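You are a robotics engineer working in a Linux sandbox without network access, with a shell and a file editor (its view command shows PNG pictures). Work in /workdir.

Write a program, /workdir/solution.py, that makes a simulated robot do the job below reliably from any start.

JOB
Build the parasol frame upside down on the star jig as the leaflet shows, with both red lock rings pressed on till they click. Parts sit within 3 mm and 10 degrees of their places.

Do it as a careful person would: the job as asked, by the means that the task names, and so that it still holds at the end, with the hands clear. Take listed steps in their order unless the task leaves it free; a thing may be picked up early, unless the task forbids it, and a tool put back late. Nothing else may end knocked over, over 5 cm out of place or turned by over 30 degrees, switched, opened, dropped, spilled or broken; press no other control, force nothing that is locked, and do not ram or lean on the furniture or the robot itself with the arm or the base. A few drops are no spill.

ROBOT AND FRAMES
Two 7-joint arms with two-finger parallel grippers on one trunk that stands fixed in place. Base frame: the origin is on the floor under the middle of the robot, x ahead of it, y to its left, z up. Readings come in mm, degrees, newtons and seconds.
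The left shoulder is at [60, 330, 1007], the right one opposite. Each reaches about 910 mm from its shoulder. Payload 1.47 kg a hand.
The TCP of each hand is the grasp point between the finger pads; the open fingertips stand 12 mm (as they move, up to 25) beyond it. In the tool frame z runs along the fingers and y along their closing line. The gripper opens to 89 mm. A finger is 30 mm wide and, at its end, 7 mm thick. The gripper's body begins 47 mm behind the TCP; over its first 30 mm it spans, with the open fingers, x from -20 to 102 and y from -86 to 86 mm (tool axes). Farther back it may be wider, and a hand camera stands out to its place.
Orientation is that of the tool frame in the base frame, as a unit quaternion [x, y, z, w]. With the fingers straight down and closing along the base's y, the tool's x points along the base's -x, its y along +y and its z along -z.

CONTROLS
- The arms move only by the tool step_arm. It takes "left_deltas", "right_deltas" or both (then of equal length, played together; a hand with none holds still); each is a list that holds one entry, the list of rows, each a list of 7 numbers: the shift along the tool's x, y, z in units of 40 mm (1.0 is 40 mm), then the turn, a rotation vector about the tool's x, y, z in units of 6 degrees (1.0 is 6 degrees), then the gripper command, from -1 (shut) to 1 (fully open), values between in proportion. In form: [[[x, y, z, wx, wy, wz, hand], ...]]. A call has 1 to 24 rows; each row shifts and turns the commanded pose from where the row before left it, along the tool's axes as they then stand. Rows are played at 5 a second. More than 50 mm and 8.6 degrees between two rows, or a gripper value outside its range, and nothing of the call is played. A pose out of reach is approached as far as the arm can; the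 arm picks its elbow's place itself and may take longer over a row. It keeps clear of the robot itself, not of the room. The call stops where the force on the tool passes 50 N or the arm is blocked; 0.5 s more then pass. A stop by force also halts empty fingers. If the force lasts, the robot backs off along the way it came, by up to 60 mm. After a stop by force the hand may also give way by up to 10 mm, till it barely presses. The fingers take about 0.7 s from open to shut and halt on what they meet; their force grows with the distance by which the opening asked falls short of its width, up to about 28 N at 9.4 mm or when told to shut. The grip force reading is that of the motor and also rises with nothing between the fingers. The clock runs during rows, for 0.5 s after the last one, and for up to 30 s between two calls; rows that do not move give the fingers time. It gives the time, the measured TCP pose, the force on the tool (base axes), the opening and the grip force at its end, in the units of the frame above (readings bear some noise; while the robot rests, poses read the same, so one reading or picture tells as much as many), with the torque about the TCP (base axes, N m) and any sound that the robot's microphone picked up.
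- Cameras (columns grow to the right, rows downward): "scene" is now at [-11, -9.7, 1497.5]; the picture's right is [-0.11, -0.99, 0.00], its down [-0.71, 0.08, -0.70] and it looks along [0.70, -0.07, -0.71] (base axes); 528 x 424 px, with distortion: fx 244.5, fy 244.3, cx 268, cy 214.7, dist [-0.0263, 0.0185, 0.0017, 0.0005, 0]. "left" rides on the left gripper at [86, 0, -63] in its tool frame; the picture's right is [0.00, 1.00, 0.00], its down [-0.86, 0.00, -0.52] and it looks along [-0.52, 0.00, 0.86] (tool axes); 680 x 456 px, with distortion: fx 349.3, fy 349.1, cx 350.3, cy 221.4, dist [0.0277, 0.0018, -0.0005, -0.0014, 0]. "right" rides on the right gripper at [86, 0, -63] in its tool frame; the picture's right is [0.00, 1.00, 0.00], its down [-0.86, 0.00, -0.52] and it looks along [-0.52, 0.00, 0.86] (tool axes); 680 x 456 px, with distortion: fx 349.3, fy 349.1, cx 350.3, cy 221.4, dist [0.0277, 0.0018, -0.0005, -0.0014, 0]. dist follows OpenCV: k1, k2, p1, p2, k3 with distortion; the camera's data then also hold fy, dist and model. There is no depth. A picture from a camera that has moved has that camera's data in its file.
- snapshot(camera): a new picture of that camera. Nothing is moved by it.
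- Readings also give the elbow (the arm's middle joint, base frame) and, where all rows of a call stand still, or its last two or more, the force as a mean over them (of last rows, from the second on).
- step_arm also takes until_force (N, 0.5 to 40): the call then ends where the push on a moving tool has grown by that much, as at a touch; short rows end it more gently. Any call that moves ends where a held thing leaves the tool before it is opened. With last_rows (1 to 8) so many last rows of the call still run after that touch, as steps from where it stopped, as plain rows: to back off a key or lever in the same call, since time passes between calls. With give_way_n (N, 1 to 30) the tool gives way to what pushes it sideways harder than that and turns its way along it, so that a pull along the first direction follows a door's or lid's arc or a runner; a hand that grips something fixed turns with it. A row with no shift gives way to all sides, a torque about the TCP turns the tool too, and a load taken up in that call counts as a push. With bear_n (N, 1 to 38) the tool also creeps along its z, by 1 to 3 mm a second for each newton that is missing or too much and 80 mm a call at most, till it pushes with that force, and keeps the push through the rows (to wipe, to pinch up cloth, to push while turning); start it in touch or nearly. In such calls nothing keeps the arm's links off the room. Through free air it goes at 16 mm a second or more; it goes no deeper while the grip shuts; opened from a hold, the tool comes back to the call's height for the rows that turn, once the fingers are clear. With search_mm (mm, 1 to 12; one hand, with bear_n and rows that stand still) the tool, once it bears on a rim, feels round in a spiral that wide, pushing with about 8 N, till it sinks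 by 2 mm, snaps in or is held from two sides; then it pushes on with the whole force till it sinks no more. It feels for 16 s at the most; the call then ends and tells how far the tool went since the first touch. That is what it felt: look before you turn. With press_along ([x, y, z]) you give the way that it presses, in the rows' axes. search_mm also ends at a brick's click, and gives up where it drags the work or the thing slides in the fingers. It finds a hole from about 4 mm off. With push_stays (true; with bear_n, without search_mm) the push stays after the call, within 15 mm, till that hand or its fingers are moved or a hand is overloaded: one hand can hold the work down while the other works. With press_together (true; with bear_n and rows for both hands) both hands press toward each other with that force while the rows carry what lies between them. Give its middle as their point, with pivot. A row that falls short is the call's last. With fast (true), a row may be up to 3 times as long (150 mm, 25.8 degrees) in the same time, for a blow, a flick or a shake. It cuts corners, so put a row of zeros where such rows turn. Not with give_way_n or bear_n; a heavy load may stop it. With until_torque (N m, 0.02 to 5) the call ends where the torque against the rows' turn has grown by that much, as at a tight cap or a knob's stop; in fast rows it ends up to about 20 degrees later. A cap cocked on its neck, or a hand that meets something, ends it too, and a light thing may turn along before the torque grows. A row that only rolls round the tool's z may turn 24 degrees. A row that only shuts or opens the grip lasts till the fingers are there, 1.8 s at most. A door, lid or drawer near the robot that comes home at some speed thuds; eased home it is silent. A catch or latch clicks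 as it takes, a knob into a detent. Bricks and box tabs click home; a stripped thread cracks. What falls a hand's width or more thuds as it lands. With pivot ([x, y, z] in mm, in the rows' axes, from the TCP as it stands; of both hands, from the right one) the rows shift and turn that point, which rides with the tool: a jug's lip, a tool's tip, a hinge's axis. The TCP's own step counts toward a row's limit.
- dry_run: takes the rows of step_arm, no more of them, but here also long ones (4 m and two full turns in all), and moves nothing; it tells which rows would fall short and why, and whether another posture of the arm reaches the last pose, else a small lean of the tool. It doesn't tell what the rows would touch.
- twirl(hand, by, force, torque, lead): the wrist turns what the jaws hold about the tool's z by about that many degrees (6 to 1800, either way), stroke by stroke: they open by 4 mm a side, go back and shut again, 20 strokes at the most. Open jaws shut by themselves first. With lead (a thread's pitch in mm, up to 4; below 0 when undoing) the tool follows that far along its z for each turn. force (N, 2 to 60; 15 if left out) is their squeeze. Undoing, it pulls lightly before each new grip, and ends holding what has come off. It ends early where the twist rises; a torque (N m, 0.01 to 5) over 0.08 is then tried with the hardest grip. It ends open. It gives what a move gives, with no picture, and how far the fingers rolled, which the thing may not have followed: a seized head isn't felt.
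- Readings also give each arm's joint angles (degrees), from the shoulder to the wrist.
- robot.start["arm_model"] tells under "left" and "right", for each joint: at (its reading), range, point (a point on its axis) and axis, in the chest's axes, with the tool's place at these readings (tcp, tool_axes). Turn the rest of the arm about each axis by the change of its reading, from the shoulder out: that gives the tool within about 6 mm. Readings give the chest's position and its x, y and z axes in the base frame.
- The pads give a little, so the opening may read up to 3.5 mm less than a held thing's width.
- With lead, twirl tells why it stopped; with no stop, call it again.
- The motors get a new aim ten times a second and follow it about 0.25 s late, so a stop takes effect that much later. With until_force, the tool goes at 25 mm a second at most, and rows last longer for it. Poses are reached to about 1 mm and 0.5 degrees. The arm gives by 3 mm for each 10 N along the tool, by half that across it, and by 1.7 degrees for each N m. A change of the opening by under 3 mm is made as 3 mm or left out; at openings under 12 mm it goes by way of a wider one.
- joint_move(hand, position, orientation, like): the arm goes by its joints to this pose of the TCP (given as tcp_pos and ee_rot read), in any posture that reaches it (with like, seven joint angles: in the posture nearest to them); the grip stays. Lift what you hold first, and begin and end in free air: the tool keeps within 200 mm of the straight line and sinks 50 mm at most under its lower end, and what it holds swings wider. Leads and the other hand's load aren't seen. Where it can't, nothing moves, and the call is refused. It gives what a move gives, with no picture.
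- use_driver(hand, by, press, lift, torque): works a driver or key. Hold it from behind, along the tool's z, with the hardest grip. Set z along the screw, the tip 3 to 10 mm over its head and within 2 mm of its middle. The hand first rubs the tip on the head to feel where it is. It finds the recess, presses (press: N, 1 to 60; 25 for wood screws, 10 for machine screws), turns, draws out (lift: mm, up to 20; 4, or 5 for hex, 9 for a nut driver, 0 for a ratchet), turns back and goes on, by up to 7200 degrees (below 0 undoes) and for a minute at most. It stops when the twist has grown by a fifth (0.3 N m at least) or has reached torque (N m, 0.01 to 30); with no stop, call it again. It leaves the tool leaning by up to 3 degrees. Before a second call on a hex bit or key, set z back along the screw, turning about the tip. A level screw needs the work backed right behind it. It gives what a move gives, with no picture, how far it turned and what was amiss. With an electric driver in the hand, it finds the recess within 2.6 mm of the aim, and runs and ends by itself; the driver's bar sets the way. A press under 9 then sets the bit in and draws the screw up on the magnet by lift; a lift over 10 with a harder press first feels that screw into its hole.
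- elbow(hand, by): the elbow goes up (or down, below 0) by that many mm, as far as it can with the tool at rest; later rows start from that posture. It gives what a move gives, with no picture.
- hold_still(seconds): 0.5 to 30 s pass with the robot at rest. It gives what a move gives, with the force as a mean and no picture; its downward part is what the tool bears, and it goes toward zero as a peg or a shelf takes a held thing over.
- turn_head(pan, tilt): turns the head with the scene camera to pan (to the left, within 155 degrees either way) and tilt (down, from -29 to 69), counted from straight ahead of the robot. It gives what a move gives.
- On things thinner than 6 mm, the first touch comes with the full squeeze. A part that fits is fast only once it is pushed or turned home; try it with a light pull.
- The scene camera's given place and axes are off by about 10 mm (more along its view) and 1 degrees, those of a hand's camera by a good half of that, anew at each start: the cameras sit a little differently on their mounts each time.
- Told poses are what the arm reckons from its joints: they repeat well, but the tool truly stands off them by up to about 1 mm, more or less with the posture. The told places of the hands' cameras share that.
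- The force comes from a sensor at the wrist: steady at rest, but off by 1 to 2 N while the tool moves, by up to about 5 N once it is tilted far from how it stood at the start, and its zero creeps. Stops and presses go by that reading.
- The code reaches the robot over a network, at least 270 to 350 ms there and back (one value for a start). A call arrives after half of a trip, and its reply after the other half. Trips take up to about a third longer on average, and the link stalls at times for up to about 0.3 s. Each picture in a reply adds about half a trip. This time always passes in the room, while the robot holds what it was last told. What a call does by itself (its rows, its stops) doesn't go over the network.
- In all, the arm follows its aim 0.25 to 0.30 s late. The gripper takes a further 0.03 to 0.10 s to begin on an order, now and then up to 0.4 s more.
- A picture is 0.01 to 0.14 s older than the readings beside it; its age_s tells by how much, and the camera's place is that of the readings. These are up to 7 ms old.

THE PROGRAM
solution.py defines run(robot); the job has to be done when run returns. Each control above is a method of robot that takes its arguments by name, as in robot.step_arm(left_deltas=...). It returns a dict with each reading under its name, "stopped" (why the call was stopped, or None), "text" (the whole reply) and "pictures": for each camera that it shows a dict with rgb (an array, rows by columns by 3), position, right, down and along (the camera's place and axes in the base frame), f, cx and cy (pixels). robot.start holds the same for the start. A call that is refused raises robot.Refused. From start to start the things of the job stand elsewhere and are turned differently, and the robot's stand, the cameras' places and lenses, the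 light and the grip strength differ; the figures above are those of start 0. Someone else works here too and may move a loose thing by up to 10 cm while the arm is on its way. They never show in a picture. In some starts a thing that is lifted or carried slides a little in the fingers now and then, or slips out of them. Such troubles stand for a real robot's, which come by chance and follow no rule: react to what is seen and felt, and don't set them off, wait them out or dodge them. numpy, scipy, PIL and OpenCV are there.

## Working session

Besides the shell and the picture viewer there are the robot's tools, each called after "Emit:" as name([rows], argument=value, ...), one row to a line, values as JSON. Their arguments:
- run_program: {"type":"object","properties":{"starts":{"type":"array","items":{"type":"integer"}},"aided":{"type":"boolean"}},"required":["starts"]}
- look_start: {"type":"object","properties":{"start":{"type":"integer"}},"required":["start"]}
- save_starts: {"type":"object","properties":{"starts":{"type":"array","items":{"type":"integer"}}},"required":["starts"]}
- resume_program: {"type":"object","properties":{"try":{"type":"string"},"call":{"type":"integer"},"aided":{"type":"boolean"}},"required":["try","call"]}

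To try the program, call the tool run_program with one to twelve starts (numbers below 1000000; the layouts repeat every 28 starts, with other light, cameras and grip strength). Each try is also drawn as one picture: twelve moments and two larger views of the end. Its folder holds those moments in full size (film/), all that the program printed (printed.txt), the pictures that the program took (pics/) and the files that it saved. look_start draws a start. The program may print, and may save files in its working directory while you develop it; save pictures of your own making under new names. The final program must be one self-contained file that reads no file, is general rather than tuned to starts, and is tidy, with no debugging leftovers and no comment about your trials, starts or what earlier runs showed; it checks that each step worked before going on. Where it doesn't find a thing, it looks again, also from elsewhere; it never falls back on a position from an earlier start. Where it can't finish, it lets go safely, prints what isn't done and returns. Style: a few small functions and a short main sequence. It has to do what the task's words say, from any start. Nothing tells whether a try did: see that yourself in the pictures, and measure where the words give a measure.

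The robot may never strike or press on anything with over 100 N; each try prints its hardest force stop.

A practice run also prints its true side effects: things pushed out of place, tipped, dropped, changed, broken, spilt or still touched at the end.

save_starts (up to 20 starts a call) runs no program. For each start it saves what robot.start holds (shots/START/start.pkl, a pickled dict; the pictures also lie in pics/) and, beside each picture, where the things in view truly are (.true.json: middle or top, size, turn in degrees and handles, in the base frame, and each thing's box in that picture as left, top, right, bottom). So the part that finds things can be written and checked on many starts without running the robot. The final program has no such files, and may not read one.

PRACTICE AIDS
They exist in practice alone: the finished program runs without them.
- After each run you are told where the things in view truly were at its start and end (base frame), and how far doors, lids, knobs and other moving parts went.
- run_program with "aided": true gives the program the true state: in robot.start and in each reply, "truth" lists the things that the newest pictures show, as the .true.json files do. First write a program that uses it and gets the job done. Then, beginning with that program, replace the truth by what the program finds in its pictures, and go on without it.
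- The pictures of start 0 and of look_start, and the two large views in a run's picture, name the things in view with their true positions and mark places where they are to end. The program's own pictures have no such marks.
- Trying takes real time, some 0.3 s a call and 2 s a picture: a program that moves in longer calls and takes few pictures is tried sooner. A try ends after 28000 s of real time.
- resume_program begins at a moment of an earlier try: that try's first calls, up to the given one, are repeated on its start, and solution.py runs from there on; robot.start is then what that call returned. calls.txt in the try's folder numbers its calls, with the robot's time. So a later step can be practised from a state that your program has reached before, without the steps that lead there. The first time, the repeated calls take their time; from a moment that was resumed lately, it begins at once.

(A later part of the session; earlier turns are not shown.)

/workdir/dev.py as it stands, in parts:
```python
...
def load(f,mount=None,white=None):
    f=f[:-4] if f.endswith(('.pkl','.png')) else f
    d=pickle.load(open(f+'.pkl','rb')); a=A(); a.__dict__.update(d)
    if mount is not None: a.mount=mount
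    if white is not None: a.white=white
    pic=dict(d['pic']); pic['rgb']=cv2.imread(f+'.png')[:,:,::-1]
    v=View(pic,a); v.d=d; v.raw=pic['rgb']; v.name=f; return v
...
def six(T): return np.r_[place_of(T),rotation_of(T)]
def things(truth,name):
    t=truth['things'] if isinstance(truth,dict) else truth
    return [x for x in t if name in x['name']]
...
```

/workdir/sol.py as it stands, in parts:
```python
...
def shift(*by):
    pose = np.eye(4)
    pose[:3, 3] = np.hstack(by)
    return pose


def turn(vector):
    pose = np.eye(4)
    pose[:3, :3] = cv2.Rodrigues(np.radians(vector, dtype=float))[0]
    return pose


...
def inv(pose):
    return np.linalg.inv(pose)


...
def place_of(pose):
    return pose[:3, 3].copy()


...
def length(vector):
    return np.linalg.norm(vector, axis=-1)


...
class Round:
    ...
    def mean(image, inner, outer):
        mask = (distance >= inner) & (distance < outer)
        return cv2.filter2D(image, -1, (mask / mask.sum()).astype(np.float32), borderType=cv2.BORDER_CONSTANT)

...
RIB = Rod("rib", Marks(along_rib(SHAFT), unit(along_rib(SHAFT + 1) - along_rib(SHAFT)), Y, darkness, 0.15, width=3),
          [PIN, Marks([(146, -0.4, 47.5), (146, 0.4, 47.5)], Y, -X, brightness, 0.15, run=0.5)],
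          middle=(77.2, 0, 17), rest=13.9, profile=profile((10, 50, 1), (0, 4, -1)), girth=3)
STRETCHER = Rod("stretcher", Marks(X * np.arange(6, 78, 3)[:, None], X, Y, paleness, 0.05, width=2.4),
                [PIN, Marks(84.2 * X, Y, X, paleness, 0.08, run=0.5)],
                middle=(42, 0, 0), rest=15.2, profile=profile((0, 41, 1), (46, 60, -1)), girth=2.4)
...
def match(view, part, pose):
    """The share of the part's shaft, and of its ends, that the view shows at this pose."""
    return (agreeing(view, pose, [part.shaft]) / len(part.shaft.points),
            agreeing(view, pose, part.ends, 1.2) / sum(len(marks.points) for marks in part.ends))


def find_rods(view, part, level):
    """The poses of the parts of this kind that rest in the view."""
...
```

Emit:
run_program(starts=[9,10,16,5,13,23,27,18,2,25], aided=true)

```text
start 9: the program crashed; ended at 333 s after 154 calls; force stops 0; side effects: none; picture: runs/024_start9/film.png
truly, at the start (base frame, mm): star jig middle [665.0, -65.0, 797.0], turned -90.0 degrees; wide notch middle [550.0, 265.0, 759.0], turned -90.0 degrees; wide runner middle [514.0, -334.0, 758.0], turned -171.0 degrees; curved rib middle [675.0, 290.0, 785.0], turned 0.0 degrees; silver stretcher middle [718.0, -305.0, 761.0], turned -10.0 degrees; curved rib middle [675.0, 264.0, 785.0], turned 0.0 degrees; curved rib middle [675.0, 238.0, 785.0], turned 0.0 degrees; curved rib middle [675.0, 212.0, 785.0], turned 0.0 degrees; silver stretcher middle [705.0, -382.0, 761.0], turned -10.0 degrees; curved rib middle [675.0, 186.0, 785.0], turned 0.0 degrees; silver stretcher middle [701.0, -408.0, 761.0], turned -10.0 degrees; curved rib middle [675.0, 160.0, 785.0], turned 0.0 degrees; silver stretcher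 middle [696.0, -434.0, 761.0], turned -10.0 degrees; red lock ring middle [501.0, 163.0, 744.0], turned 12.0 degrees; red lock ring middle [602.0, -311.0, 753.0], turned -100.0 degrees
truly, at the end (base frame, mm): star jig middle [665.0, -65.0, 797.0], turned -90.0 degrees; wide notch middle [665.0, -64.0, 770.0], turned -151.0 degrees; wide runner middle [514.0, -334.0, 758.0], turned -171.0 degrees; curved rib middle [675.0, 290.0, 785.0], turned 0.0 degrees; curved rib middle [675.0, 264.0, 785.0], turned 0.0 degrees; curved rib middle [675.0, 238.0, 785.0], turned 0.0 degrees; curved rib middle [675.0, 212.0, 785.0], turned 0.0 degrees; curved rib middle [665.0, 22.0, 793.0], turned 90.0 degrees; curved rib middle [739.0, -22.0, 792.0], turned 30.0 degrees; red lock ring middle [501.0, 163.0, 744.0], turned 12.0 degrees; red lock ring middle [602.0, -311.0, 753.0], turned -100.0 degrees; curved rib holder middle [645.0, 225.0, 775.0], turned -90.0 degrees; red cloth middle [993.0, 345.0, 761.0], its own corners [[943.0, 451.0, 755.0], [997.0, 382.0, 741.0], [926.0, 196.0, 741.0], [1031.0, 397.0, 741.0]], 27% lying open; stretcher holder middle [689.0, -366.0, 752.0], turned -100.0 degrees
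! rib 2 the rib is not in the fingers
! rib 2 the rib is not in the fingers
! rib 3 the rib is not in the fingers
! rib 3 the rib is not in the fingers
! rib 4 the rib is not in the fingers
! rib 4 the rib has moved
Traceback (most recent call last):
  File "solution.py", line 6, in guard
    try: return f(R,a,part,k)
                ~^^^^^^^^^^^^
  File "solution.py", line 21, in rod
    R.tag='pre '+n; held=take_rod(a,part,pose,held); log('held',six(held))
                         ~~~~~~~~^^^^^^^^^^^^^^^^^^
  File "/workdir/sol.py", line 905, in take_rod
    raise Trouble(f"the {part.name} has moved")
sol.Trouble: the rib has moved

During handling of the above exception, another exception occurred:

Traceback (most recent call last):
  File "solution.py", line 31, in run
    for k in range(6): guard(rod,R,L,RIB,k)
                       ~~~~~^^^^^^^^^^^^^^^
  File "solution.py", line 10, in guard
    a.fingers(max(a.opening+10,20)); a.go(a.aloft(a.aim))
    ~~~~~~~~~^^^^^^^^^^^^^^^^^^^^^^
  File "/workdir/sol.py", line 296, in fingers
    self.play([self.aim] * 2)
    ~~~~~~~~~^^^^^^^^^^^^^^^^
  File "/workdir/sol.py", line 219, in play
    reply = self.robot.step_arm(**{self.side + "_deltas": [self.rows(batch)]}, **options)
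  File "/workdir/dev.py", line 18, in g
    r=f(**kw); s.n+=1
Refused: 1.2224719101123598 is not a number from -1 to 1

start 10: the program ran to its end; ended at 944 s after 445 calls; force stops 0; side effects: none; picture: runs/024_start10/film.png
truly, at the start (base frame, mm): star jig middle [665.0, -65.0, 797.0], turned -90.0 degrees; wide notch middle [511.0, 302.0, 755.0], turned -163.0 degrees; wide runner middle [494.0, -334.0, 758.0], turned 31.0 degrees; curved rib middle [670.0, 278.0, 785.0], turned 0.0 degrees; silver stretcher middle [713.0, -294.0, 761.0], turned 1.0 degrees; curved rib middle [670.0, 252.0, 785.0], turned 0.0 degrees; silver stretcher middle [713.0, -320.0, 761.0], turned 1.0 degrees; curved rib middle [669.0, 226.0, 785.0], turned 0.0 degrees; curved rib middle [669.0, 200.0, 785.0], turned 0.0 degrees; silver stretcher middle [714.0, -372.0, 761.0], turned 1.0 degrees; curved rib middle [669.0, 174.0, 785.0], turned 0.0 degrees; silver stretcher middle [714.0, -398.0, 761.0], turned 1.0 degrees; curved rib middle [669.0, 148.0, 785.0], turned 0.0 degrees; silver stretcher middle [715.0, -424.0, 761.0], turned 1.0 degrees; red lock ring middle [671.0, 273.0, 753.0], turned 146.0 degrees; red lock ring middle [600.0, -321.0, 753.0], turned -89.0 degrees
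truly, at the end (base frame, mm): star jig middle [665.0, -65.0, 797.0], turned -90.0 degrees; wide notch middle [666.0, -65.0, 770.0], turned 21.0 degrees; wide runner middle [665.0, -65.0, 826.0], turned 147.0 degrees; curved rib middle [739.0, -109.0, 793.0], turned -29.0 degrees; silver stretcher middle [707.0, -41.0, 800.0], turned 29.0 degrees; curved rib middle [664.0, -150.0, 792.0], turned -89.0 degrees; silver stretcher middle [667.0, -16.0, 800.0], turned 89.0 degrees; curved rib middle [591.0, -107.0, 792.0], turned -149.0 degrees; silver stretcher middle [623.0, -40.0, 800.0], turned 150.0 degrees; curved rib middle [592.0, -21.0, 792.0], turned 151.0 degrees; silver stretcher middle [623.0, -88.0, 800.0], turned -151.0 degrees; curved rib middle [667.0, 20.0, 793.0], turned 91.0 degrees; silver stretcher middle [664.0, -113.0, 800.0], turned -91.0 degrees; curved rib middle [740.0, -23.0, 793.0], turned 31.0 degrees; silver stretcher middle [706.0, -90.0, 800.0], turned -30.0 degrees; red lock ring middle [666.0, -65.0, 775.0], turned 174.0 degrees
! rib 5 the rib is not in the fingers
runner not home

start 16: the program crashed; ended at 266 s after 120 calls; force stops 0; side effects: none; picture: runs/024_start16/film.png
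truly, at the start (base frame, mm): star jig middle [615.0, -115.0, 797.0], turned -90.0 degrees; wide notch middle [484.0, 228.0, 759.0], turned -49.0 degrees; wide runner middle [458.0, -493.0, 762.0], turned -152.0 degrees; curved rib middle [618.0, 230.0, 785.0], turned 5.0 degrees; silver stretcher middle [606.0, -351.0, 761.0], turned 3.0 degrees; curved rib middle [620.0, 204.0, 785.0], turned 5.0 degrees; silver stretcher middle [607.0, -377.0, 761.0], turned 3.0 degrees; curved rib middle [622.0, 178.0, 785.0], turned 5.0 degrees; silver stretcher middle [609.0, -403.0, 761.0], turned 3.0 degrees; curved rib middle [624.0, 152.0, 785.0], turned 5.0 degrees; silver stretcher middle [610.0, -429.0, 761.0], turned 3.0 degrees; curved rib middle [627.0, 126.0, 785.0], turned 5.0 degrees; silver stretcher middle [612.0, -455.0, 761.0], turned 3.0 degrees; curved rib middle [629.0, 101.0, 785.0], turned 5.0 degrees; silver stretcher middle [613.0, -481.0, 761.0], turned 3.0 degrees; red lock ring middle [461.0, 113.0, 749.0], turned -66.0 degrees
truly, at the end (base frame, mm): star jig middle [615.0, -115.0, 797.0], turned -90.0 degrees; wide notch middle [615.0, -114.0, 770.0], turned -148.0 degrees; wide runner middle [458.0, -493.0, 762.0], turned -152.0 degrees; curved rib middle [618.0, 230.0, 785.0], turned 5.0 degrees; curved rib middle [620.0, 204.0, 785.0], turned 5.0 degrees; curved rib middle [622.0, 178.0, 785.0], turned 5.0 degrees; curved rib middle [624.0, 153.0, 785.0], turned 5.0 degrees; curved rib middle [614.0, -29.0, 792.0], turned 90.0 degrees; curved rib middle [688.0, -72.0, 792.0], turned 30.0 degrees; red lock ring middle [461.0, 113.0, 749.0], turned -66.0 degrees; curved rib holder middle [593.0, 163.0, 775.0], turned -85.0 degrees;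 stretcher holder middle [591.0, -417.0, 752.0], turned -87.0 degrees; red cloth middle [943.0, 295.0, 761.0], its own corners [[893.0, 401.0, 755.0], [947.0, 332.0, 741.0], [876.0, 146.0, 741.0], [981.0, 347.0, 741.0]], 27% lying open
! rib 2 the rib is not in the fingers
! rib 2 the rib is not in the fingers
! rib 3 the rib has moved
Traceback (most recent call last):
  File "solution.py", line 6, in guard
    try: return f(R,a,part,k)
                ~^^^^^^^^^^^^
  File "solution.py", line 21, in rod
    R.tag='pre '+n; held=take_rod(a,part,pose,held); log('held',six(held))
                         ~~~~~~~~^^^^^^^^^^^^^^^^^^
  File "/workdir/sol.py", line 905, in take_rod
    raise Trouble(f"the {part.name} has moved")
sol.Trouble: the rib has moved

During handling of the above exception, another exception occurred:

Traceback (most recent call last):
  File "solution.py", line 31, in run
    for k in range(6): guard(rod,R,L,RIB,k)
                       ~~~~~^^^^^^^^^^^^^^^
  File "solution.py", line 10, in guard
    a.fingers(max(a.opening+10,20)); a.go(a.aloft(a.aim))
    ~~~~~~~~~^^^^^^^^^^^^^^^^^^^^^^
  File "/workdir/sol.py", line 296, in fingers
    self.play([self.aim] * 2)
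    ~~~~~~~~~^^^^^^^^^^^^^^^^
  File "/workdir/sol.py", line 219, in play
    reply = self.robot.step_arm(**{self.side + "_deltas": [self.rows(batch)]}, **options)
  File "/workdir/dev.py", line 18, in g
    r=f(**kw); s.n+=1
Refused: 1.2202247191011235 is not a number from -1 to 1

start 5: the program crashed; ended at 408 s after 188 calls; force stops 0; side effects: none; picture: runs/024_start5/film.png
truly, at the start (base frame, mm): star jig middle [446.0, 35.0, 797.0], turned 98.0 degrees; wide notch middle [353.0, 271.0, 750.0], turned 86.0 degrees; wide runner middle [344.0, -254.0, 758.0], turned -98.0 degrees; curved rib middle [529.0, 396.0, 785.0], turned 1.0 degrees; silver stretcher middle [529.0, -204.0, 761.0], turned 2.0 degrees; curved rib middle [530.0, 370.0, 785.0], turned 1.0 degrees; silver stretcher middle [530.0, -230.0, 761.0], turned 2.0 degrees; curved rib middle [531.0, 344.0, 785.0], turned 1.0 degrees; silver stretcher middle [531.0, -256.0, 761.0], turned 2.0 degrees; curved rib middle [531.0, 318.0, 785.0], turned 1.0 degrees; silver stretcher middle [532.0, -282.0, 761.0], turned 2.0 degrees; curved rib middle [532.0, 292.0, 785.0], turned 1.0 degrees; silver stretcher middle [533.0, -308.0, 761.0], turned 2.0 degrees; curved rib middle [532.0, 266.0, 785.0], turned 1.0 degrees; silver stretcher middle [534.0, -334.0, 761.0], turned 2.0 degrees; red lock ring middle [381.0, 382.0, 753.0], turned -177.0 degrees
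truly, at the end (base frame, mm): star jig middle [446.0, 35.0, 797.0], turned 98.0 degrees; wide notch middle [446.0, 35.0, 770.0], turned 35.0 degrees; wide runner middle [344.0, -254.0, 758.0], turned -98.0 degrees; curved rib middle [527.0, 400.0, 785.0], turned 3.0 degrees; curved rib middle [458.0, -51.0, 793.0], turned -82.0 degrees; silver stretcher middle [530.0, -230.0, 761.0], turned 2.0 degrees; curved rib middle [379.0, -18.0, 792.0], turned -141.0 degrees; silver stretcher middle [531.0, -256.0, 761.0], turned 2.0 degrees; curved rib middle [367.0, 67.0, 792.0], turned 158.0 degrees; silver stretcher middle [532.0, -282.0, 761.0], turned 2.0 degrees; curved rib middle [434.0, 119.0, 792.0], turned 99.0 degrees; silver stretcher middle [533.0, -308.0, 761.0], turned 2.0 degrees; curved rib middle [513.0, 87.0, 792.0], turned 39.0 degrees; silver stretcher middle [534.0, -334.0, 761.0], turned 2.0 degrees; red lock ring middle [379.0, 382.0, 753.0], turned -176.0 degrees; red lock ring middle [460.0, -222.0, 753.0], turned 142.0 degrees
notch not home
! rib 5 the rib has moved
Traceback (most recent call last):
  File "solution.py", line 6, in guard
    try: return f(R,a,part,k)
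                ~^^^^^^^^^^^^
  File "solution.py", line 21, in rod
    R.tag='pre '+n; held=take_rod(a,part,pose,held); log('held',six(held))
                         ~~~~~~~~^^^^^^^^^^^^^^^^^^
  File "/workdir/sol.py", line 905, in take_rod
    raise Trouble(f"the {part.name} has moved")
sol.Trouble: the rib has moved

During handling of the above exception, another exception occurred:

Traceback (most recent call last):
  File "solution.py", line 31, in run
    for k in range(6): guard(rod,R,L,RIB,k)
                       ~~~~~^^^^^^^^^^^^^^^
  File "solution.py", line 10, in guard
    a.fingers(max(a.opening+10,20)); a.go(a.aloft(a.aim))
    ~~~~~~~~~^^^^^^^^^^^^^^^^^^^^^^
  File "/workdir/sol.py", line 296, in fingers
    self.play([self.aim] * 2)
    ~~~~~~~~~^^^^^^^^^^^^^^^^
  File "/workdir/sol.py", line 219, in play
    reply = self.robot.step_arm(**{self.side + "_deltas": [self.rows(batch)]}, **options)
  File "/workdir/dev.py", line 18, in g
    r=f(**kw); s.n+=1
Refused: 1.2202247191011235 is not a number from -1 to 1

start 13: the program crashed; ended at 194 s after 84 calls; force stops 0; side effects: none; picture: runs/024_start13/film.png
truly, at the start (base frame, mm): star jig middle [415.0, -15.0, 797.0], turned -90.0 degrees; wide notch middle [298.0, 235.0, 759.0], turned -101.0 degrees; wide runner middle [482.0, -406.0, 767.0], turned -148.0 degrees; curved rib middle [423.0, 322.0, 785.0], turned 2.0 degrees; silver stretcher middle [400.0, -286.0, 761.0], turned -9.0 degrees; curved rib middle [424.0, 296.0, 785.0], turned 2.0 degrees; silver stretcher middle [396.0, -311.0, 761.0], turned -9.0 degrees; curved rib middle [425.0, 270.0, 785.0], turned 2.0 degrees; silver stretcher middle [392.0, -337.0, 761.0], turned -9.0 degrees; curved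 rib middle [426.0, 244.0, 785.0], turned 2.0 degrees; silver stretcher middle [388.0, -363.0, 761.0], turned -9.0 degrees; curved rib middle [426.0, 218.0, 785.0], turned 2.0 degrees; silver stretcher middle [384.0, -388.0, 761.0], turned -9.0 degrees; curved rib middle [427.0, 192.0, 785.0], turned 2.0 degrees; silver stretcher middle [380.0, -414.0, 761.0], turned -9.0 degrees; red lock ring middle [414.0, 222.0, 753.0], turned -165.0 degrees
truly, at the end (base frame, mm): star jig middle [415.0, -15.0, 797.0], turned -90.0 degrees; wide notch middle [415.0, -15.0, 770.0], turned -151.0 degrees; wide runner middle [482.0, -406.0, 767.0], turned -148.0 degrees; curved rib middle [423.0, 322.0, 785.0], turned 2.0 degrees; silver stretcher middle [400.0, -286.0, 761.0], turned -9.0 degrees; curved rib middle [424.0, 296.0, 785.0], turned 2.0 degrees; silver stretcher middle [396.0, -311.0, 761.0], turned -9.0 degrees; curved rib middle [425.0, 270.0, 785.0], turned 2.0 degrees; silver stretcher middle [392.0, -337.0, 761.0], turned -9.0 degrees; curved rib middle [426.0, 244.0, 785.0], turned 2.0 degrees; silver stretcher middle [388.0, -363.0, 761.0], turned -9.0 degrees; curved rib middle [426.0, 218.0, 785.0], turned 2.0 degrees; silver stretcher middle [384.0, -388.0, 761.0], turned -9.0 degrees; curved rib middle [489.0, 28.0, 792.0], turned 30.0 degrees; silver stretcher middle [380.0, -414.0, 761.0], turned -9.0 degrees; red lock ring middle [414.0, 222.0, 753.0], turned -165.0 degrees
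! rib 1 the rib is not in the fingers
! rib 1 the rib has moved
Traceback (most recent call last):
  File "solution.py", line 6, in guard
    try: return f(R,a,part,k)
                ~^^^^^^^^^^^^
  File "solution.py", line 21, in rod
    R.tag='pre '+n; held=take_rod(a,part,pose,held); log('held',six(held))
                         ~~~~~~~~^^^^^^^^^^^^^^^^^^
  File "/workdir/sol.py", line 905, in take_rod
    raise Trouble(f"the {part.name} has moved")
sol.Trouble: the rib has moved

During handling of the above exception, another exception occurred:

Traceback (most recent call last):
  File "solution.py", line 31, in run
    for k in range(6): guard(rod,R,L,RIB,k)
                       ~~~~~^^^^^^^^^^^^^^^
  File "solution.py", line 10, in guard
    a.fingers(max(a.opening+10,20)); a.go(a.aloft(a.aim))
    ~~~~~~~~~^^^^^^^^^^^^^^^^^^^^^^
  File "/workdir/sol.py", line 296, in fingers
    self.play([self.aim] * 2)
    ~~~~~~~~~^^^^^^^^^^^^^^^^
  File "/workdir/sol.py", line 219, in play
    reply = self.robot.step_arm(**{self.side + "_deltas": [self.rows(batch)]}, **options)
  File "/workdir/dev.py", line 18, in g
    r=f(**kw); s.n+=1
Refused: 1.2247191011235956 is not a number from -1 to 1

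start 23: the program crashed; ended at 212 s after 99 calls; force stops 0; side effects: none; picture: runs/024_start23/film.png
truly, at the start (base frame, mm): star jig middle [715.0, -15.0, 797.0], turned -90.0 degrees; wide notch middle [554.0, 275.0, 756.0], turned -125.0 degrees; wide runner middle [535.0, -377.0, 758.0], turned 10.0 degrees; curved rib middle [714.0, 325.0, 785.0], turned 4.0 degrees; silver stretcher middle [714.0, -240.0, 761.0], turned 0.0 degrees; curved rib middle [716.0, 300.0, 785.0], turned 4.0 degrees; silver stretcher middle [714.0, -266.0, 761.0], turned 0.0 degrees; curved rib middle [718.0, 274.0, 785.0], turned 4.0 degrees; silver stretcher middle [714.0, -292.0, 761.0], turned 0.0 degrees; curved rib middle [719.0, 248.0, 785.0], turned 4.0 degrees; silver stretcher middle [714.0, -318.0, 761.0], turned 0.0 degrees; curved rib middle [721.0, 222.0, 785.0], turned 4.0 degrees; silver stretcher middle [714.0, -344.0, 761.0], turned 0.0 degrees; curved rib middle [723.0, 196.0, 785.0], turned 4.0 degrees; silver stretcher middle [714.0, -370.0, 761.0], turned 0.0 degrees; red lock ring middle [713.0, 318.0, 753.0], turned 107.0 degrees
truly, at the end (base frame, mm): star jig middle [715.0, -15.0, 797.0], turned -90.0 degrees; wide notch middle [675.0, 45.0, 756.0], turned 155.0 degrees; wide runner middle [535.0, -377.0, 758.0], turned 10.0 degrees; curved rib middle [713.0, 326.0, 785.0], turned 4.0 degrees; curved rib middle [715.0, 300.0, 785.0], turned 4.0 degrees; curved rib middle [717.0, 275.0, 785.0], turned 4.0 degrees; curved rib middle [719.0, 249.0, 785.0], turned 4.0 degrees; curved rib middle [715.0, 70.0, 783.0], turned 90.0 degrees; curved rib middle [789.0, 25.0, 783.0], turned 32.0 degrees; red lock ring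 middle [713.0, 319.0, 753.0], turned 107.0 degrees; red lock ring middle [651.0, -267.0, 753.0], turned -19.0 degrees; curved rib holder middle [688.0, 259.0, 775.0], turned -86.0 degrees; red cloth middle [1043.0, 395.0, 761.0], its own corners [[993.0, 501.0, 755.0], [1047.0, 432.0, 741.0], [976.0, 246.0, 741.0], [1081.0, 447.0, 741.0]], 27% lying open; stretcher holder middle [695.0, -305.0, 752.0], turned -90.0 degrees
notch not home
! rib 2 the rib has moved
Traceback (most recent call last):
  File "solution.py", line 6, in guard
    try: return f(R,a,part,k)
                ~^^^^^^^^^^^^
  File "solution.py", line 21, in rod
    R.tag='pre '+n; held=take_rod(a,part,pose,held); log('held',six(held))
                         ~~~~~~~~^^^^^^^^^^^^^^^^^^
  File "/workdir/sol.py", line 905, in take_rod
    raise Trouble(f"the {part.name} has moved")
sol.Trouble: the rib has moved

During handling of the above exception, another exception occurred:

Traceback (most recent call last):
  File "solution.py", line 31, in run
    for k in range(6): guard(rod,R,L,RIB,k)
                       ~~~~~^^^^^^^^^^^^^^^
  File "solution.py", line 10, in guard
    a.fingers(max(a.opening+10,20)); a.go(a.aloft(a.aim))
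    ~~~~~~~~~^^^^^^^^^^^^^^^^^^^^^^
  File "/workdir/sol.py", line 296, in fingers
    self.play([self.aim] * 2)
    ~~~~~~~~~^^^^^^^^^^^^^^^^
  File "/workdir/sol.py", line 219, in play
    reply = self.robot.step_arm(**{self.side + "_deltas": [self.rows(batch)]}, **options)
  File "/workdir/dev.py", line 18, in g
    r=f(**kw); s.n+=1
Refused: 1.2202247191011235 is not a number from -1 to 1

start 27: the program crashed; ended at 209 s after 95 calls; force stops 0; side effects: none; picture: runs/024_start27/film.png
truly, at the start (base frame, mm): star jig middle [665.0, 85.0, 797.0], turned -90.0 degrees; wide notch middle [502.0, 419.0, 750.0], turned 154.0 degrees; wide runner middle [523.0, -321.0, 758.0], turned 30.0 degrees; curved rib middle [681.0, 433.0, 785.0], turned 1.0 degrees; silver stretcher middle [714.0, -133.0, 761.0], turned 13.0 degrees; curved rib middle [681.0, 407.0, 785.0], turned 1.0 degrees; silver stretcher middle [719.0, -158.0, 761.0], turned 13.0 degrees; curved rib middle [682.0, 381.0, 785.0], turned 1.0 degrees; silver stretcher middle [725.0, -183.0, 761.0], turned 13.0 degrees; curved rib middle [682.0, 355.0, 785.0], turned 1.0 degrees; silver stretcher middle [731.0, -209.0, 761.0], turned 13.0 degrees; curved rib middle [682.0, 329.0, 785.0], turned 1.0 degrees; silver stretcher middle [736.0, -234.0, 761.0], turned 13.0 degrees; curved rib middle [682.0, 303.0, 785.0], turned 1.0 degrees; silver stretcher middle [742.0, -260.0, 761.0], turned 13.0 degrees; red lock ring middle [520.0, 334.0, 750.0], turned 26.0 degrees
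truly, at the end (base frame, mm): star jig middle [665.0, 85.0, 797.0], turned -90.0 degrees; wide notch middle [665.0, 85.0, 770.0], turned 157.0 degrees; wide runner middle [523.0, -321.0, 758.0], turned 30.0 degrees; curved rib middle [683.0, 429.0, 785.0], turned -1.0 degrees; curved rib middle [682.0, 403.0, 785.0], turned -1.0 degrees; curved rib middle [682.0, 378.0, 785.0], turned -1.0 degrees; curved rib middle [664.0, 170.0, 792.0], turned 89.0 degrees; curved rib middle [682.0, 325.0, 785.0], turned 0.0 degrees; curved rib middle [738.0, 128.0, 792.0], turned 29.0 degrees; red lock ring middle [519.0, 334.0, 750.0], turned 26.0 degrees; red lock ring middle [605.0, -153.0, 753.0], turned 59.0 degrees; curved rib holder middle [652.0, 365.0, 775.0], turned -91.0 degrees; parasol leaflet middle [975.0, 35.0, 873.0], turned -92.0 degrees
! rib 2 the rib has moved
Traceback (most recent call last):
  File "solution.py", line 6, in guard
    try: return f(R,a,part,k)
                ~^^^^^^^^^^^^
  File "solution.py", line 21, in rod
    R.tag='pre '+n; held=take_rod(a,part,pose,held); log('held',six(held))
                         ~~~~~~~~^^^^^^^^^^^^^^^^^^
  File "/workdir/sol.py", line 905, in take_rod
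    raise Trouble(f"the {part.name} has moved")
sol.Trouble: the rib has moved

During handling of the above exception, another exception occurred:

Traceback (most recent call last):
  File "solution.py", line 31, in run
    for k in range(6): guard(rod,R,L,RIB,k)
                       ~~~~~^^^^^^^^^^^^^^^
  File "solution.py", line 10, in guard
    a.fingers(max(a.opening+10,20)); a.go(a.aloft(a.aim))
    ~~~~~~~~~^^^^^^^^^^^^^^^^^^^^^^
  File "/workdir/sol.py", line 296, in fingers
    self.play([self.aim] * 2)
    ~~~~~~~~~^^^^^^^^^^^^^^^^
  File "/workdir/sol.py", line 219, in play
    reply = self.robot.step_arm(**{self.side + "_deltas": [self.rows(batch)]}, **options)
  File "/workdir/dev.py", line 18, in g
    r=f(**kw); s.n+=1
Refused: 1.2202247191011235 is not a number from -1 to 1

start 18: the program crashed; ended at 265 s after 125 calls; force stops 0; side effects: none; picture: runs/024_start18/film.png
truly, at the start (base frame, mm): star jig middle [665.0, -115.0, 797.0], turned -90.0 degrees; wide notch middle [540.0, 99.0, 759.0], turned 143.0 degrees; wide runner middle [560.0, -466.0, 767.0], turned -108.0 degrees; curved rib middle [671.0, 233.0, 785.0], turned 1.0 degrees; silver stretcher middle [694.0, -334.0, 761.0], turned -3.0 degrees; curved rib middle [672.0, 207.0, 785.0], turned 1.0 degrees; silver stretcher middle [693.0, -360.0, 761.0], turned -3.0 degrees; curved rib middle [672.0, 181.0, 785.0], turned 1.0 degrees; silver stretcher middle [691.0, -386.0, 761.0], turned -3.0 degrees; curved rib middle [673.0, 155.0, 785.0], turned 1.0 degrees; silver stretcher middle [690.0, -412.0, 761.0], turned -3.0 degrees; curved rib middle [673.0, 129.0, 785.0], turned 1.0 degrees; silver stretcher middle [688.0, -438.0, 761.0], turned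 -3.0 degrees; curved rib middle [674.0, 103.0, 785.0], turned 1.0 degrees; silver stretcher middle [687.0, -464.0, 761.0], turned -3.0 degrees; red lock ring middle [673.0, 144.0, 753.0], turned 47.0 degrees
truly, at the end (base frame, mm): star jig middle [665.0, -115.0, 797.0], turned -90.0 degrees; wide notch middle [665.0, -115.0, 770.0], turned 150.0 degrees; wide runner middle [560.0, -466.0, 767.0], turned -108.0 degrees; curved rib middle [671.0, 232.0, 785.0], turned 1.0 degrees; curved rib middle [671.0, 206.0, 785.0], turned 1.0 degrees; curved rib middle [591.0, -72.0, 792.0], turned 150.0 degrees; curved rib middle [672.0, 154.0, 785.0], turned 1.0 degrees; curved rib middle [665.0, -30.0, 792.0], turned 90.0 degrees; curved rib middle [739.0, -72.0, 792.0], turned 30.0 degrees; red lock ring middle [672.0, 143.0, 753.0], turned 47.0 degrees; red lock ring middle [544.0, -324.0, 750.0], turned 61.0 degrees; curved rib holder middle [642.0, 167.0, 775.0], turned -89.0 degrees; stretcher holder middle [672.0, -398.0, 752.0], turned -93.0 degrees; red cloth middle [993.0, 295.0, 761.0], its own corners [[942.0, 401.0, 755.0], [997.0, 332.0, 741.0], [926.0, 147.0, 741.0], [1030.0, 347.0, 741.0]], 27% lying open
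! rib 3 the rib has moved
Traceback (most recent call last):
  File "solution.py", line 6, in guard
    try: return f(R,a,part,k)
                ~^^^^^^^^^^^^
  File "solution.py", line 21, in rod
    R.tag='pre '+n; held=take_rod(a,part,pose,held); log('held',six(held))
                         ~~~~~~~~^^^^^^^^^^^^^^^^^^
  File "/workdir/sol.py", line 905, in take_rod
    raise Trouble(f"the {part.name} has moved")
sol.Trouble: the rib has moved

During handling of the above exception, another exception occurred:

Traceback (most recent call last):
  File "solution.py", line 31, in run
    for k in range(6): guard(rod,R,L,RIB,k)
                       ~~~~~^^^^^^^^^^^^^^^
  File "solution.py", line 10, in guard
    a.fingers(max(a.opening+10,20)); a.go(a.aloft(a.aim))
    ~~~~~~~~~^^^^^^^^^^^^^^^^^^^^^^
  File "/workdir/sol.py", line 296, in fingers
    self.play([self.aim] * 2)
    ~~~~~~~~~^^^^^^^^^^^^^^^^
  File "/workdir/sol.py", line 219, in play
    reply = self.robot.step_arm(**{self.side + "_deltas": [self.rows(batch)]}, **options)
  File "/workdir/dev.py", line 18, in g
    r=f(**kw); s.n+=1
Refused: 1.2224719101123598 is not a number from -1 to 1

start 2: the program crashed; ended at 122 s after 51 calls; force stops 0; side effects: none; picture: runs/024_start2/film.png
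truly, at the start (base frame, mm): star jig middle [665.0, 35.0, 797.0], turned -90.0 degrees; wide notch middle [541.0, 420.0, 752.0], turned 38.0 degrees; wide runner middle [489.0, -316.0, 758.0], turned 72.0 degrees; curved rib middle [671.0, 380.0, 785.0], turned -2.0 degrees; silver stretcher middle [726.0, -193.0, 761.0], turned 9.0 degrees; curved rib middle [670.0, 354.0, 785.0], turned -2.0 degrees; silver stretcher middle [729.0, -219.0, 761.0], turned 9.0 degrees; curved rib middle [670.0, 328.0, 785.0], turned -2.0 degrees; silver stretcher middle [733.0, -245.0, 761.0], turned 9.0 degrees; curved rib middle [669.0, 302.0, 785.0], turned -2.0 degrees; silver stretcher middle [737.0, -271.0, 761.0], turned 9.0 degrees; curved rib middle [668.0, 276.0, 785.0], turned -2.0 degrees; silver stretcher middle [741.0, -296.0, 761.0], turned 9.0 degrees; curved rib middle [667.0, 250.0, 785.0], turned -2.0 degrees; silver stretcher middle [745.0, -322.0, 761.0], turned 9.0 degrees; red lock ring middle [528.0, 307.0, 753.0], turned 149.0 degrees
truly, at the end (base frame, mm): star jig middle [665.0, 35.0, 797.0], turned -90.0 degrees; wide notch middle [665.0, 35.0, 770.0], turned -30.0 degrees; wide runner middle [489.0, -316.0, 758.0], turned 72.0 degrees; curved rib middle [671.0, 380.0, 785.0], turned -2.0 degrees; curved rib middle [670.0, 354.0, 785.0], turned -2.0 degrees; curved rib middle [670.0, 328.0, 785.0], turned -2.0 degrees; curved rib middle [669.0, 302.0, 785.0], turned -2.0 degrees; curved rib middle [668.0, 276.0, 785.0], turned -2.0 degrees; curved rib middle [667.0, 250.0, 785.0], turned -2.0 degrees; red lock ring middle [528.0, 307.0, 753.0], turned 149.0 degrees; red lock ring middle [527.0, -164.0, 744.0], turned 164.0 degrees; curved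 rib holder middle [639.0, 316.0, 775.0], turned -92.0 degrees; parasol leaflet middle [945.0, 73.0, 873.0], turned -93.0 degrees; red cloth middle [993.0, 445.0, 761.0], its own corners [[943.0, 551.0, 755.0], [997.0, 482.0, 741.0], [926.0, 296.0, 741.0], [1031.0, 497.0, 741.0]], 27% lying open
! rib 0 the rib has moved
Traceback (most recent call last):
  File "solution.py", line 6, in guard
    try: return f(R,a,part,k)
                ~^^^^^^^^^^^^
  File "solution.py", line 21, in rod
    R.tag='pre '+n; held=take_rod(a,part,pose,held); log('held',six(held))
                         ~~~~~~~~^^^^^^^^^^^^^^^^^^
  File "/workdir/sol.py", line 905, in take_rod
    raise Trouble(f"the {part.name} has moved")
sol.Trouble: the rib has moved

During handling of the above exception, another exception occurred:

Traceback (most recent call last):
  File "solution.py", line 31, in run
    for k in range(6): guard(rod,R,L,RIB,k)
                       ~~~~~^^^^^^^^^^^^^^^
  File "solution.py", line 10, in guard
    a.fingers(max(a.opening+10,20)); a.go(a.aloft(a.aim))
    ~~~~~~~~~^^^^^^^^^^^^^^^^^^^^^^
  File "/workdir/sol.py", line 296, in fingers
    self.play([self.aim] * 2)
    ~~~~~~~~~^^^^^^^^^^^^^^^^
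  File "/workdir/sol.py", line 219, in play
    reply = self.robot.step_arm(**{self.side + "_deltas": [self.rows(batch)]}, **options)
  File "/workdir/dev.py", line 18, in g
    r=f(**kw); s.n+=1
Refused: 1.2179775280898877 is not a number from -1 to 1

start 25: the program crashed; ended at 275 s after 125 calls; force stops 0; side effects: none; picture: runs/024_start25/film.png
truly, at the start (base frame, mm): star jig middle [615.0, -15.0, 797.0], turned -90.0 degrees; wide notch middle [451.0, 236.0, 750.0], turned 180.0 degrees; wide runner middle [539.0, -413.0, 758.0], turned 107.0 degrees; curved rib middle [625.0, 340.0, 785.0], turned 0.0 degrees; silver stretcher middle [654.0, -220.0, 761.0], turned -3.0 degrees; curved rib middle [625.0, 314.0, 785.0], turned 0.0 degrees; silver stretcher middle [653.0, -246.0, 761.0], turned -3.0 degrees; curved rib middle [625.0, 288.0, 785.0], turned 0.0 degrees; silver stretcher middle [651.0, -272.0, 761.0], turned -3.0 degrees; curved rib middle [625.0, 262.0, 785.0], turned 0.0 degrees; silver stretcher middle [650.0, -298.0, 761.0], turned -3.0 degrees; curved rib middle [625.0, 236.0, 785.0], turned 0.0 degrees; silver stretcher middle [649.0, -324.0, 761.0], turned -3.0 degrees; curved rib middle [625.0, 210.0, 785.0], turned 0.0 degrees; silver stretcher middle [648.0, -350.0, 761.0], turned -3.0 degrees; red lock ring middle [458.0, 373.0, 744.0], turned 43.0 degrees
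truly, at the end (base frame, mm): star jig middle [615.0, -15.0, 797.0], turned -90.0 degrees; wide notch middle [615.0, -15.0, 770.0], turned 89.0 degrees; wide runner middle [539.0, -413.0, 758.0], turned 107.0 degrees; curved rib middle [625.0, 340.0, 785.0], turned 0.0 degrees; curved rib middle [625.0, 314.0, 785.0], turned 0.0 degrees; curved rib middle [624.0, 288.0, 785.0], turned 0.0 degrees; curved rib middle [540.0, 29.0, 793.0], turned 150.0 degrees; curved rib middle [615.0, 70.0, 792.0], turned 90.0 degrees; curved rib middle [688.0, 28.0, 792.0], turned 30.0 degrees; red lock ring middle [458.0, 373.0, 744.0], turned 43.0 degrees; red lock ring middle [456.0, -255.0, 744.0], turned -58.0 degrees; curved rib holder middle [594.0, 275.0, 775.0], turned -90.0 degrees; red cloth middle [943.0, 395.0, 761.0], its own corners [[893.0, 501.0, 755.0], [947.0, 432.0, 741.0], [876.0, 246.0, 741.0], [981.0, 447.0, 741.0]], 27% lying open; stretcher holder middle [632.0, -284.0, 752.0], turned -93.0 degrees
! rib 3 the rib has moved
Traceback (most recent call last):
  File "solution.py", line 6, in guard
    try: return f(R,a,part,k)
                ~^^^^^^^^^^^^
  File "solution.py", line 21, in rod
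    R.tag='pre '+n; held=take_rod(a,part,pose,held); log('held',six(held))
                         ~~~~~~~~^^^^^^^^^^^^^^^^^^
  File "/workdir/sol.py", line 905, in take_rod
    raise Trouble(f"the {part.name} has moved")
sol.Trouble: the rib has moved

During handling of the above exception, another exception occurred:

Traceback (most recent call last):
  File "solution.py", line 31, in run
    for k in range(6): guard(rod,R,L,RIB,k)
                       ~~~~~^^^^^^^^^^^^^^^
  File "solution.py", line 10, in guard
    a.fingers(max(a.opening+10,20)); a.go(a.aloft(a.aim))
    ~~~~~~~~~^^^^^^^^^^^^^^^^^^^^^^
  File "/workdir/sol.py", line 296, in fingers
    self.play([self.aim] * 2)
    ~~~~~~~~~^^^^^^^^^^^^^^^^
  File "/workdir/sol.py", line 219, in play
    reply = self.robot.step_arm(**{self.side + "_deltas": [self.rows(batch)]}, **options)
  File "/workdir/dev.py", line 18, in g
    r=f(**kw); s.n+=1
Refused: 1.2112359550561798 is not a number from -1 to 1
```

```bash
cd /workdir; cat > t_find.py <<'EOF'
from dev import *
part,name,off={'rib':(RIB,'rib',-75.5),'str':(STRETCHER,'stretcher',-42)}[sys.argv[1]]
from multiprocessing import Pool
def one(f):
    v=load(f); lev=v.d['jig'][2,3]+part.rest if v.d.get('jig') is not None else 745.8+part.rest
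    P=find_rods(v,part,lev)
    tr=[shift(t['centre'][:2],lev)@turn(Z*t['yaw'])@shift(off*X) for t in things(v.d['truth'],name) if t['foot_top_z'][0]<761 and t['foot_top_z'][0]>755]
    E=[]
    for p in P:
        if v.d.get('jig') is not None and length(place_of(p-v.d['jig']))<100: continue
        d=min((six(inv(T@shift(-off*X))@p@shift(-off*X)) for T in tr),key=lambda d:length(d[:2])); E.append(np.r_[d[[0,1,5]],match(v,part,p)])
    return f,len(tr),np.array(E).reshape(-1,5)
fs=[]
for r in sorted(glob.glob('runs/02[14]_start*'))+sys.argv[2:]:
    fs+=[f for f in sorted(glob.glob(r+'/v*.pkl')) if pickle.load(open(f,'rb'))['tag']=='find '+name][:3:2]
for r in sorted(glob.glob('runs/011_start*')):
    fs+=[f for f in sorted(glob.glob(r+'/v*.pkl')) if (d:=pickle.load(open(f,'rb')))['tag']=='rack' and d['side']==('left' if name=='rib' else 'right')]
with Pool(2) as p: res=p.map(one,fs)
good=0;tot=0;G=[]
for f,n,E in res:
    bad=(abs(E[:,:3])>[4,3,2]).any(1); good+=(~bad).sum(); tot+=n; G+=list(E[~bad])
    if bad.any() or len(E)<n: print(f[5:],n,len(E),[list(e.round(1).tolist()) for e in E[bad]])
print(good,tot,np.mean(G,0),np.std(G,0),np.min(G,0))
EOF
python t_find.py rib
```

```text
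021_start25/v022.pkl 4 4 [[-5.9, 0.7, 175.1, 0.7, 0.5]]
021_start6/v013.pkl 6 7 [[61.0, 4.0, -172.8, 0.6, 0.5]]
024_start10/v012.pkl 6 6 [[-2.2, -0.9, 177.0, 0.8, 0.5]]
024_start13/v012.pkl 6 7 [[-5.2, -0.2, 168.7, 0.6, 0.5], [61.3, -4.9, 173.2, 0.5, 0.5], [63.5, -9.3, 165.1, 0.5, 0.5]]
024_start13/v019.pkl 5 4 [[-2.9, -0.5, 168.4, 0.6, 0.5], [-2.7, -0.8, 171.7, 0.7, 0.5]]
024_start16/v012.pkl 6 6 [[-4.5, 1.3, 169.8, 0.7, 0.5], [61.2, -6.7, 166.6, 0.5, 0.5]]
024_start16/v020.pkl 4 4 [[-4.0, 0.3, 172.9, 0.7, 0.5], [-73.9, 2.1, 88.2, 0.8, 0.5]]
024_start18/v012.pkl 6 5 [[-3.2, 0.4, 171.2, 0.7, 0.5], [-3.4, 0.2, 174.2, 0.6, 0.5]]
024_start18/v020.pkl 4 2 []
024_start2/v012.pkl 6 8 [[62.9, -5.5, 168.7, 0.6, 0.5], [63.9, -8.0, 164.3, 0.6, 0.5]]
024_start23/v012.pkl 6 6 [[60.1, -8.3, 167.9, 0.5, 0.5], [-5.3, -1.7, 179.3, 0.6, 0.5]]
024_start23/v020.pkl 4 4 [[-5.4, -1.3, 173.5, 0.7, 0.5], [-75.2, -0.1, 88.5, 0.8, 0.5]]
024_start25/v012.pkl 6 5 []
024_start25/v020.pkl 4 4 [[-2.9, 1.6, 177.4, 0.8, 0.5]]
024_start27/v012.pkl 6 4 []
024_start27/v020.pkl 4 2 [[-6.7, 1.0, 170.1, 0.8, 0.5]]
024_start5/v012.pkl 6 1 []
024_start5/v020.pkl 4 1 []
024_start9/v012.pkl 6 4 [[62.3, -5.1, 168.1, 0.5, 0.5]]
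024_start9/v020.pkl 4 3 [[-73.8, 1.9, 89.0, 0.8, 0.5]]
011_start13/v009.pkl 6 5 []
011_start15/v009.pkl 6 6 [[6.3, 0.1, 168.8, 0.9, 0.5]]
011_start6/v009.pkl 6 6 [[6.3, -2.3, 168.4, 0.8, 0.5]]
011_start8/v008.pkl 6 6 [[6.6, -1.8, 169.0, 0.8, 0.5]]
133 177 [ 0.14 -0.04 -0.19  0.88  0.95] [0.87 0.91 0.43 0.09 0.13] [-2.29 -1.96 -1.94  0.52  0.5 ]
```

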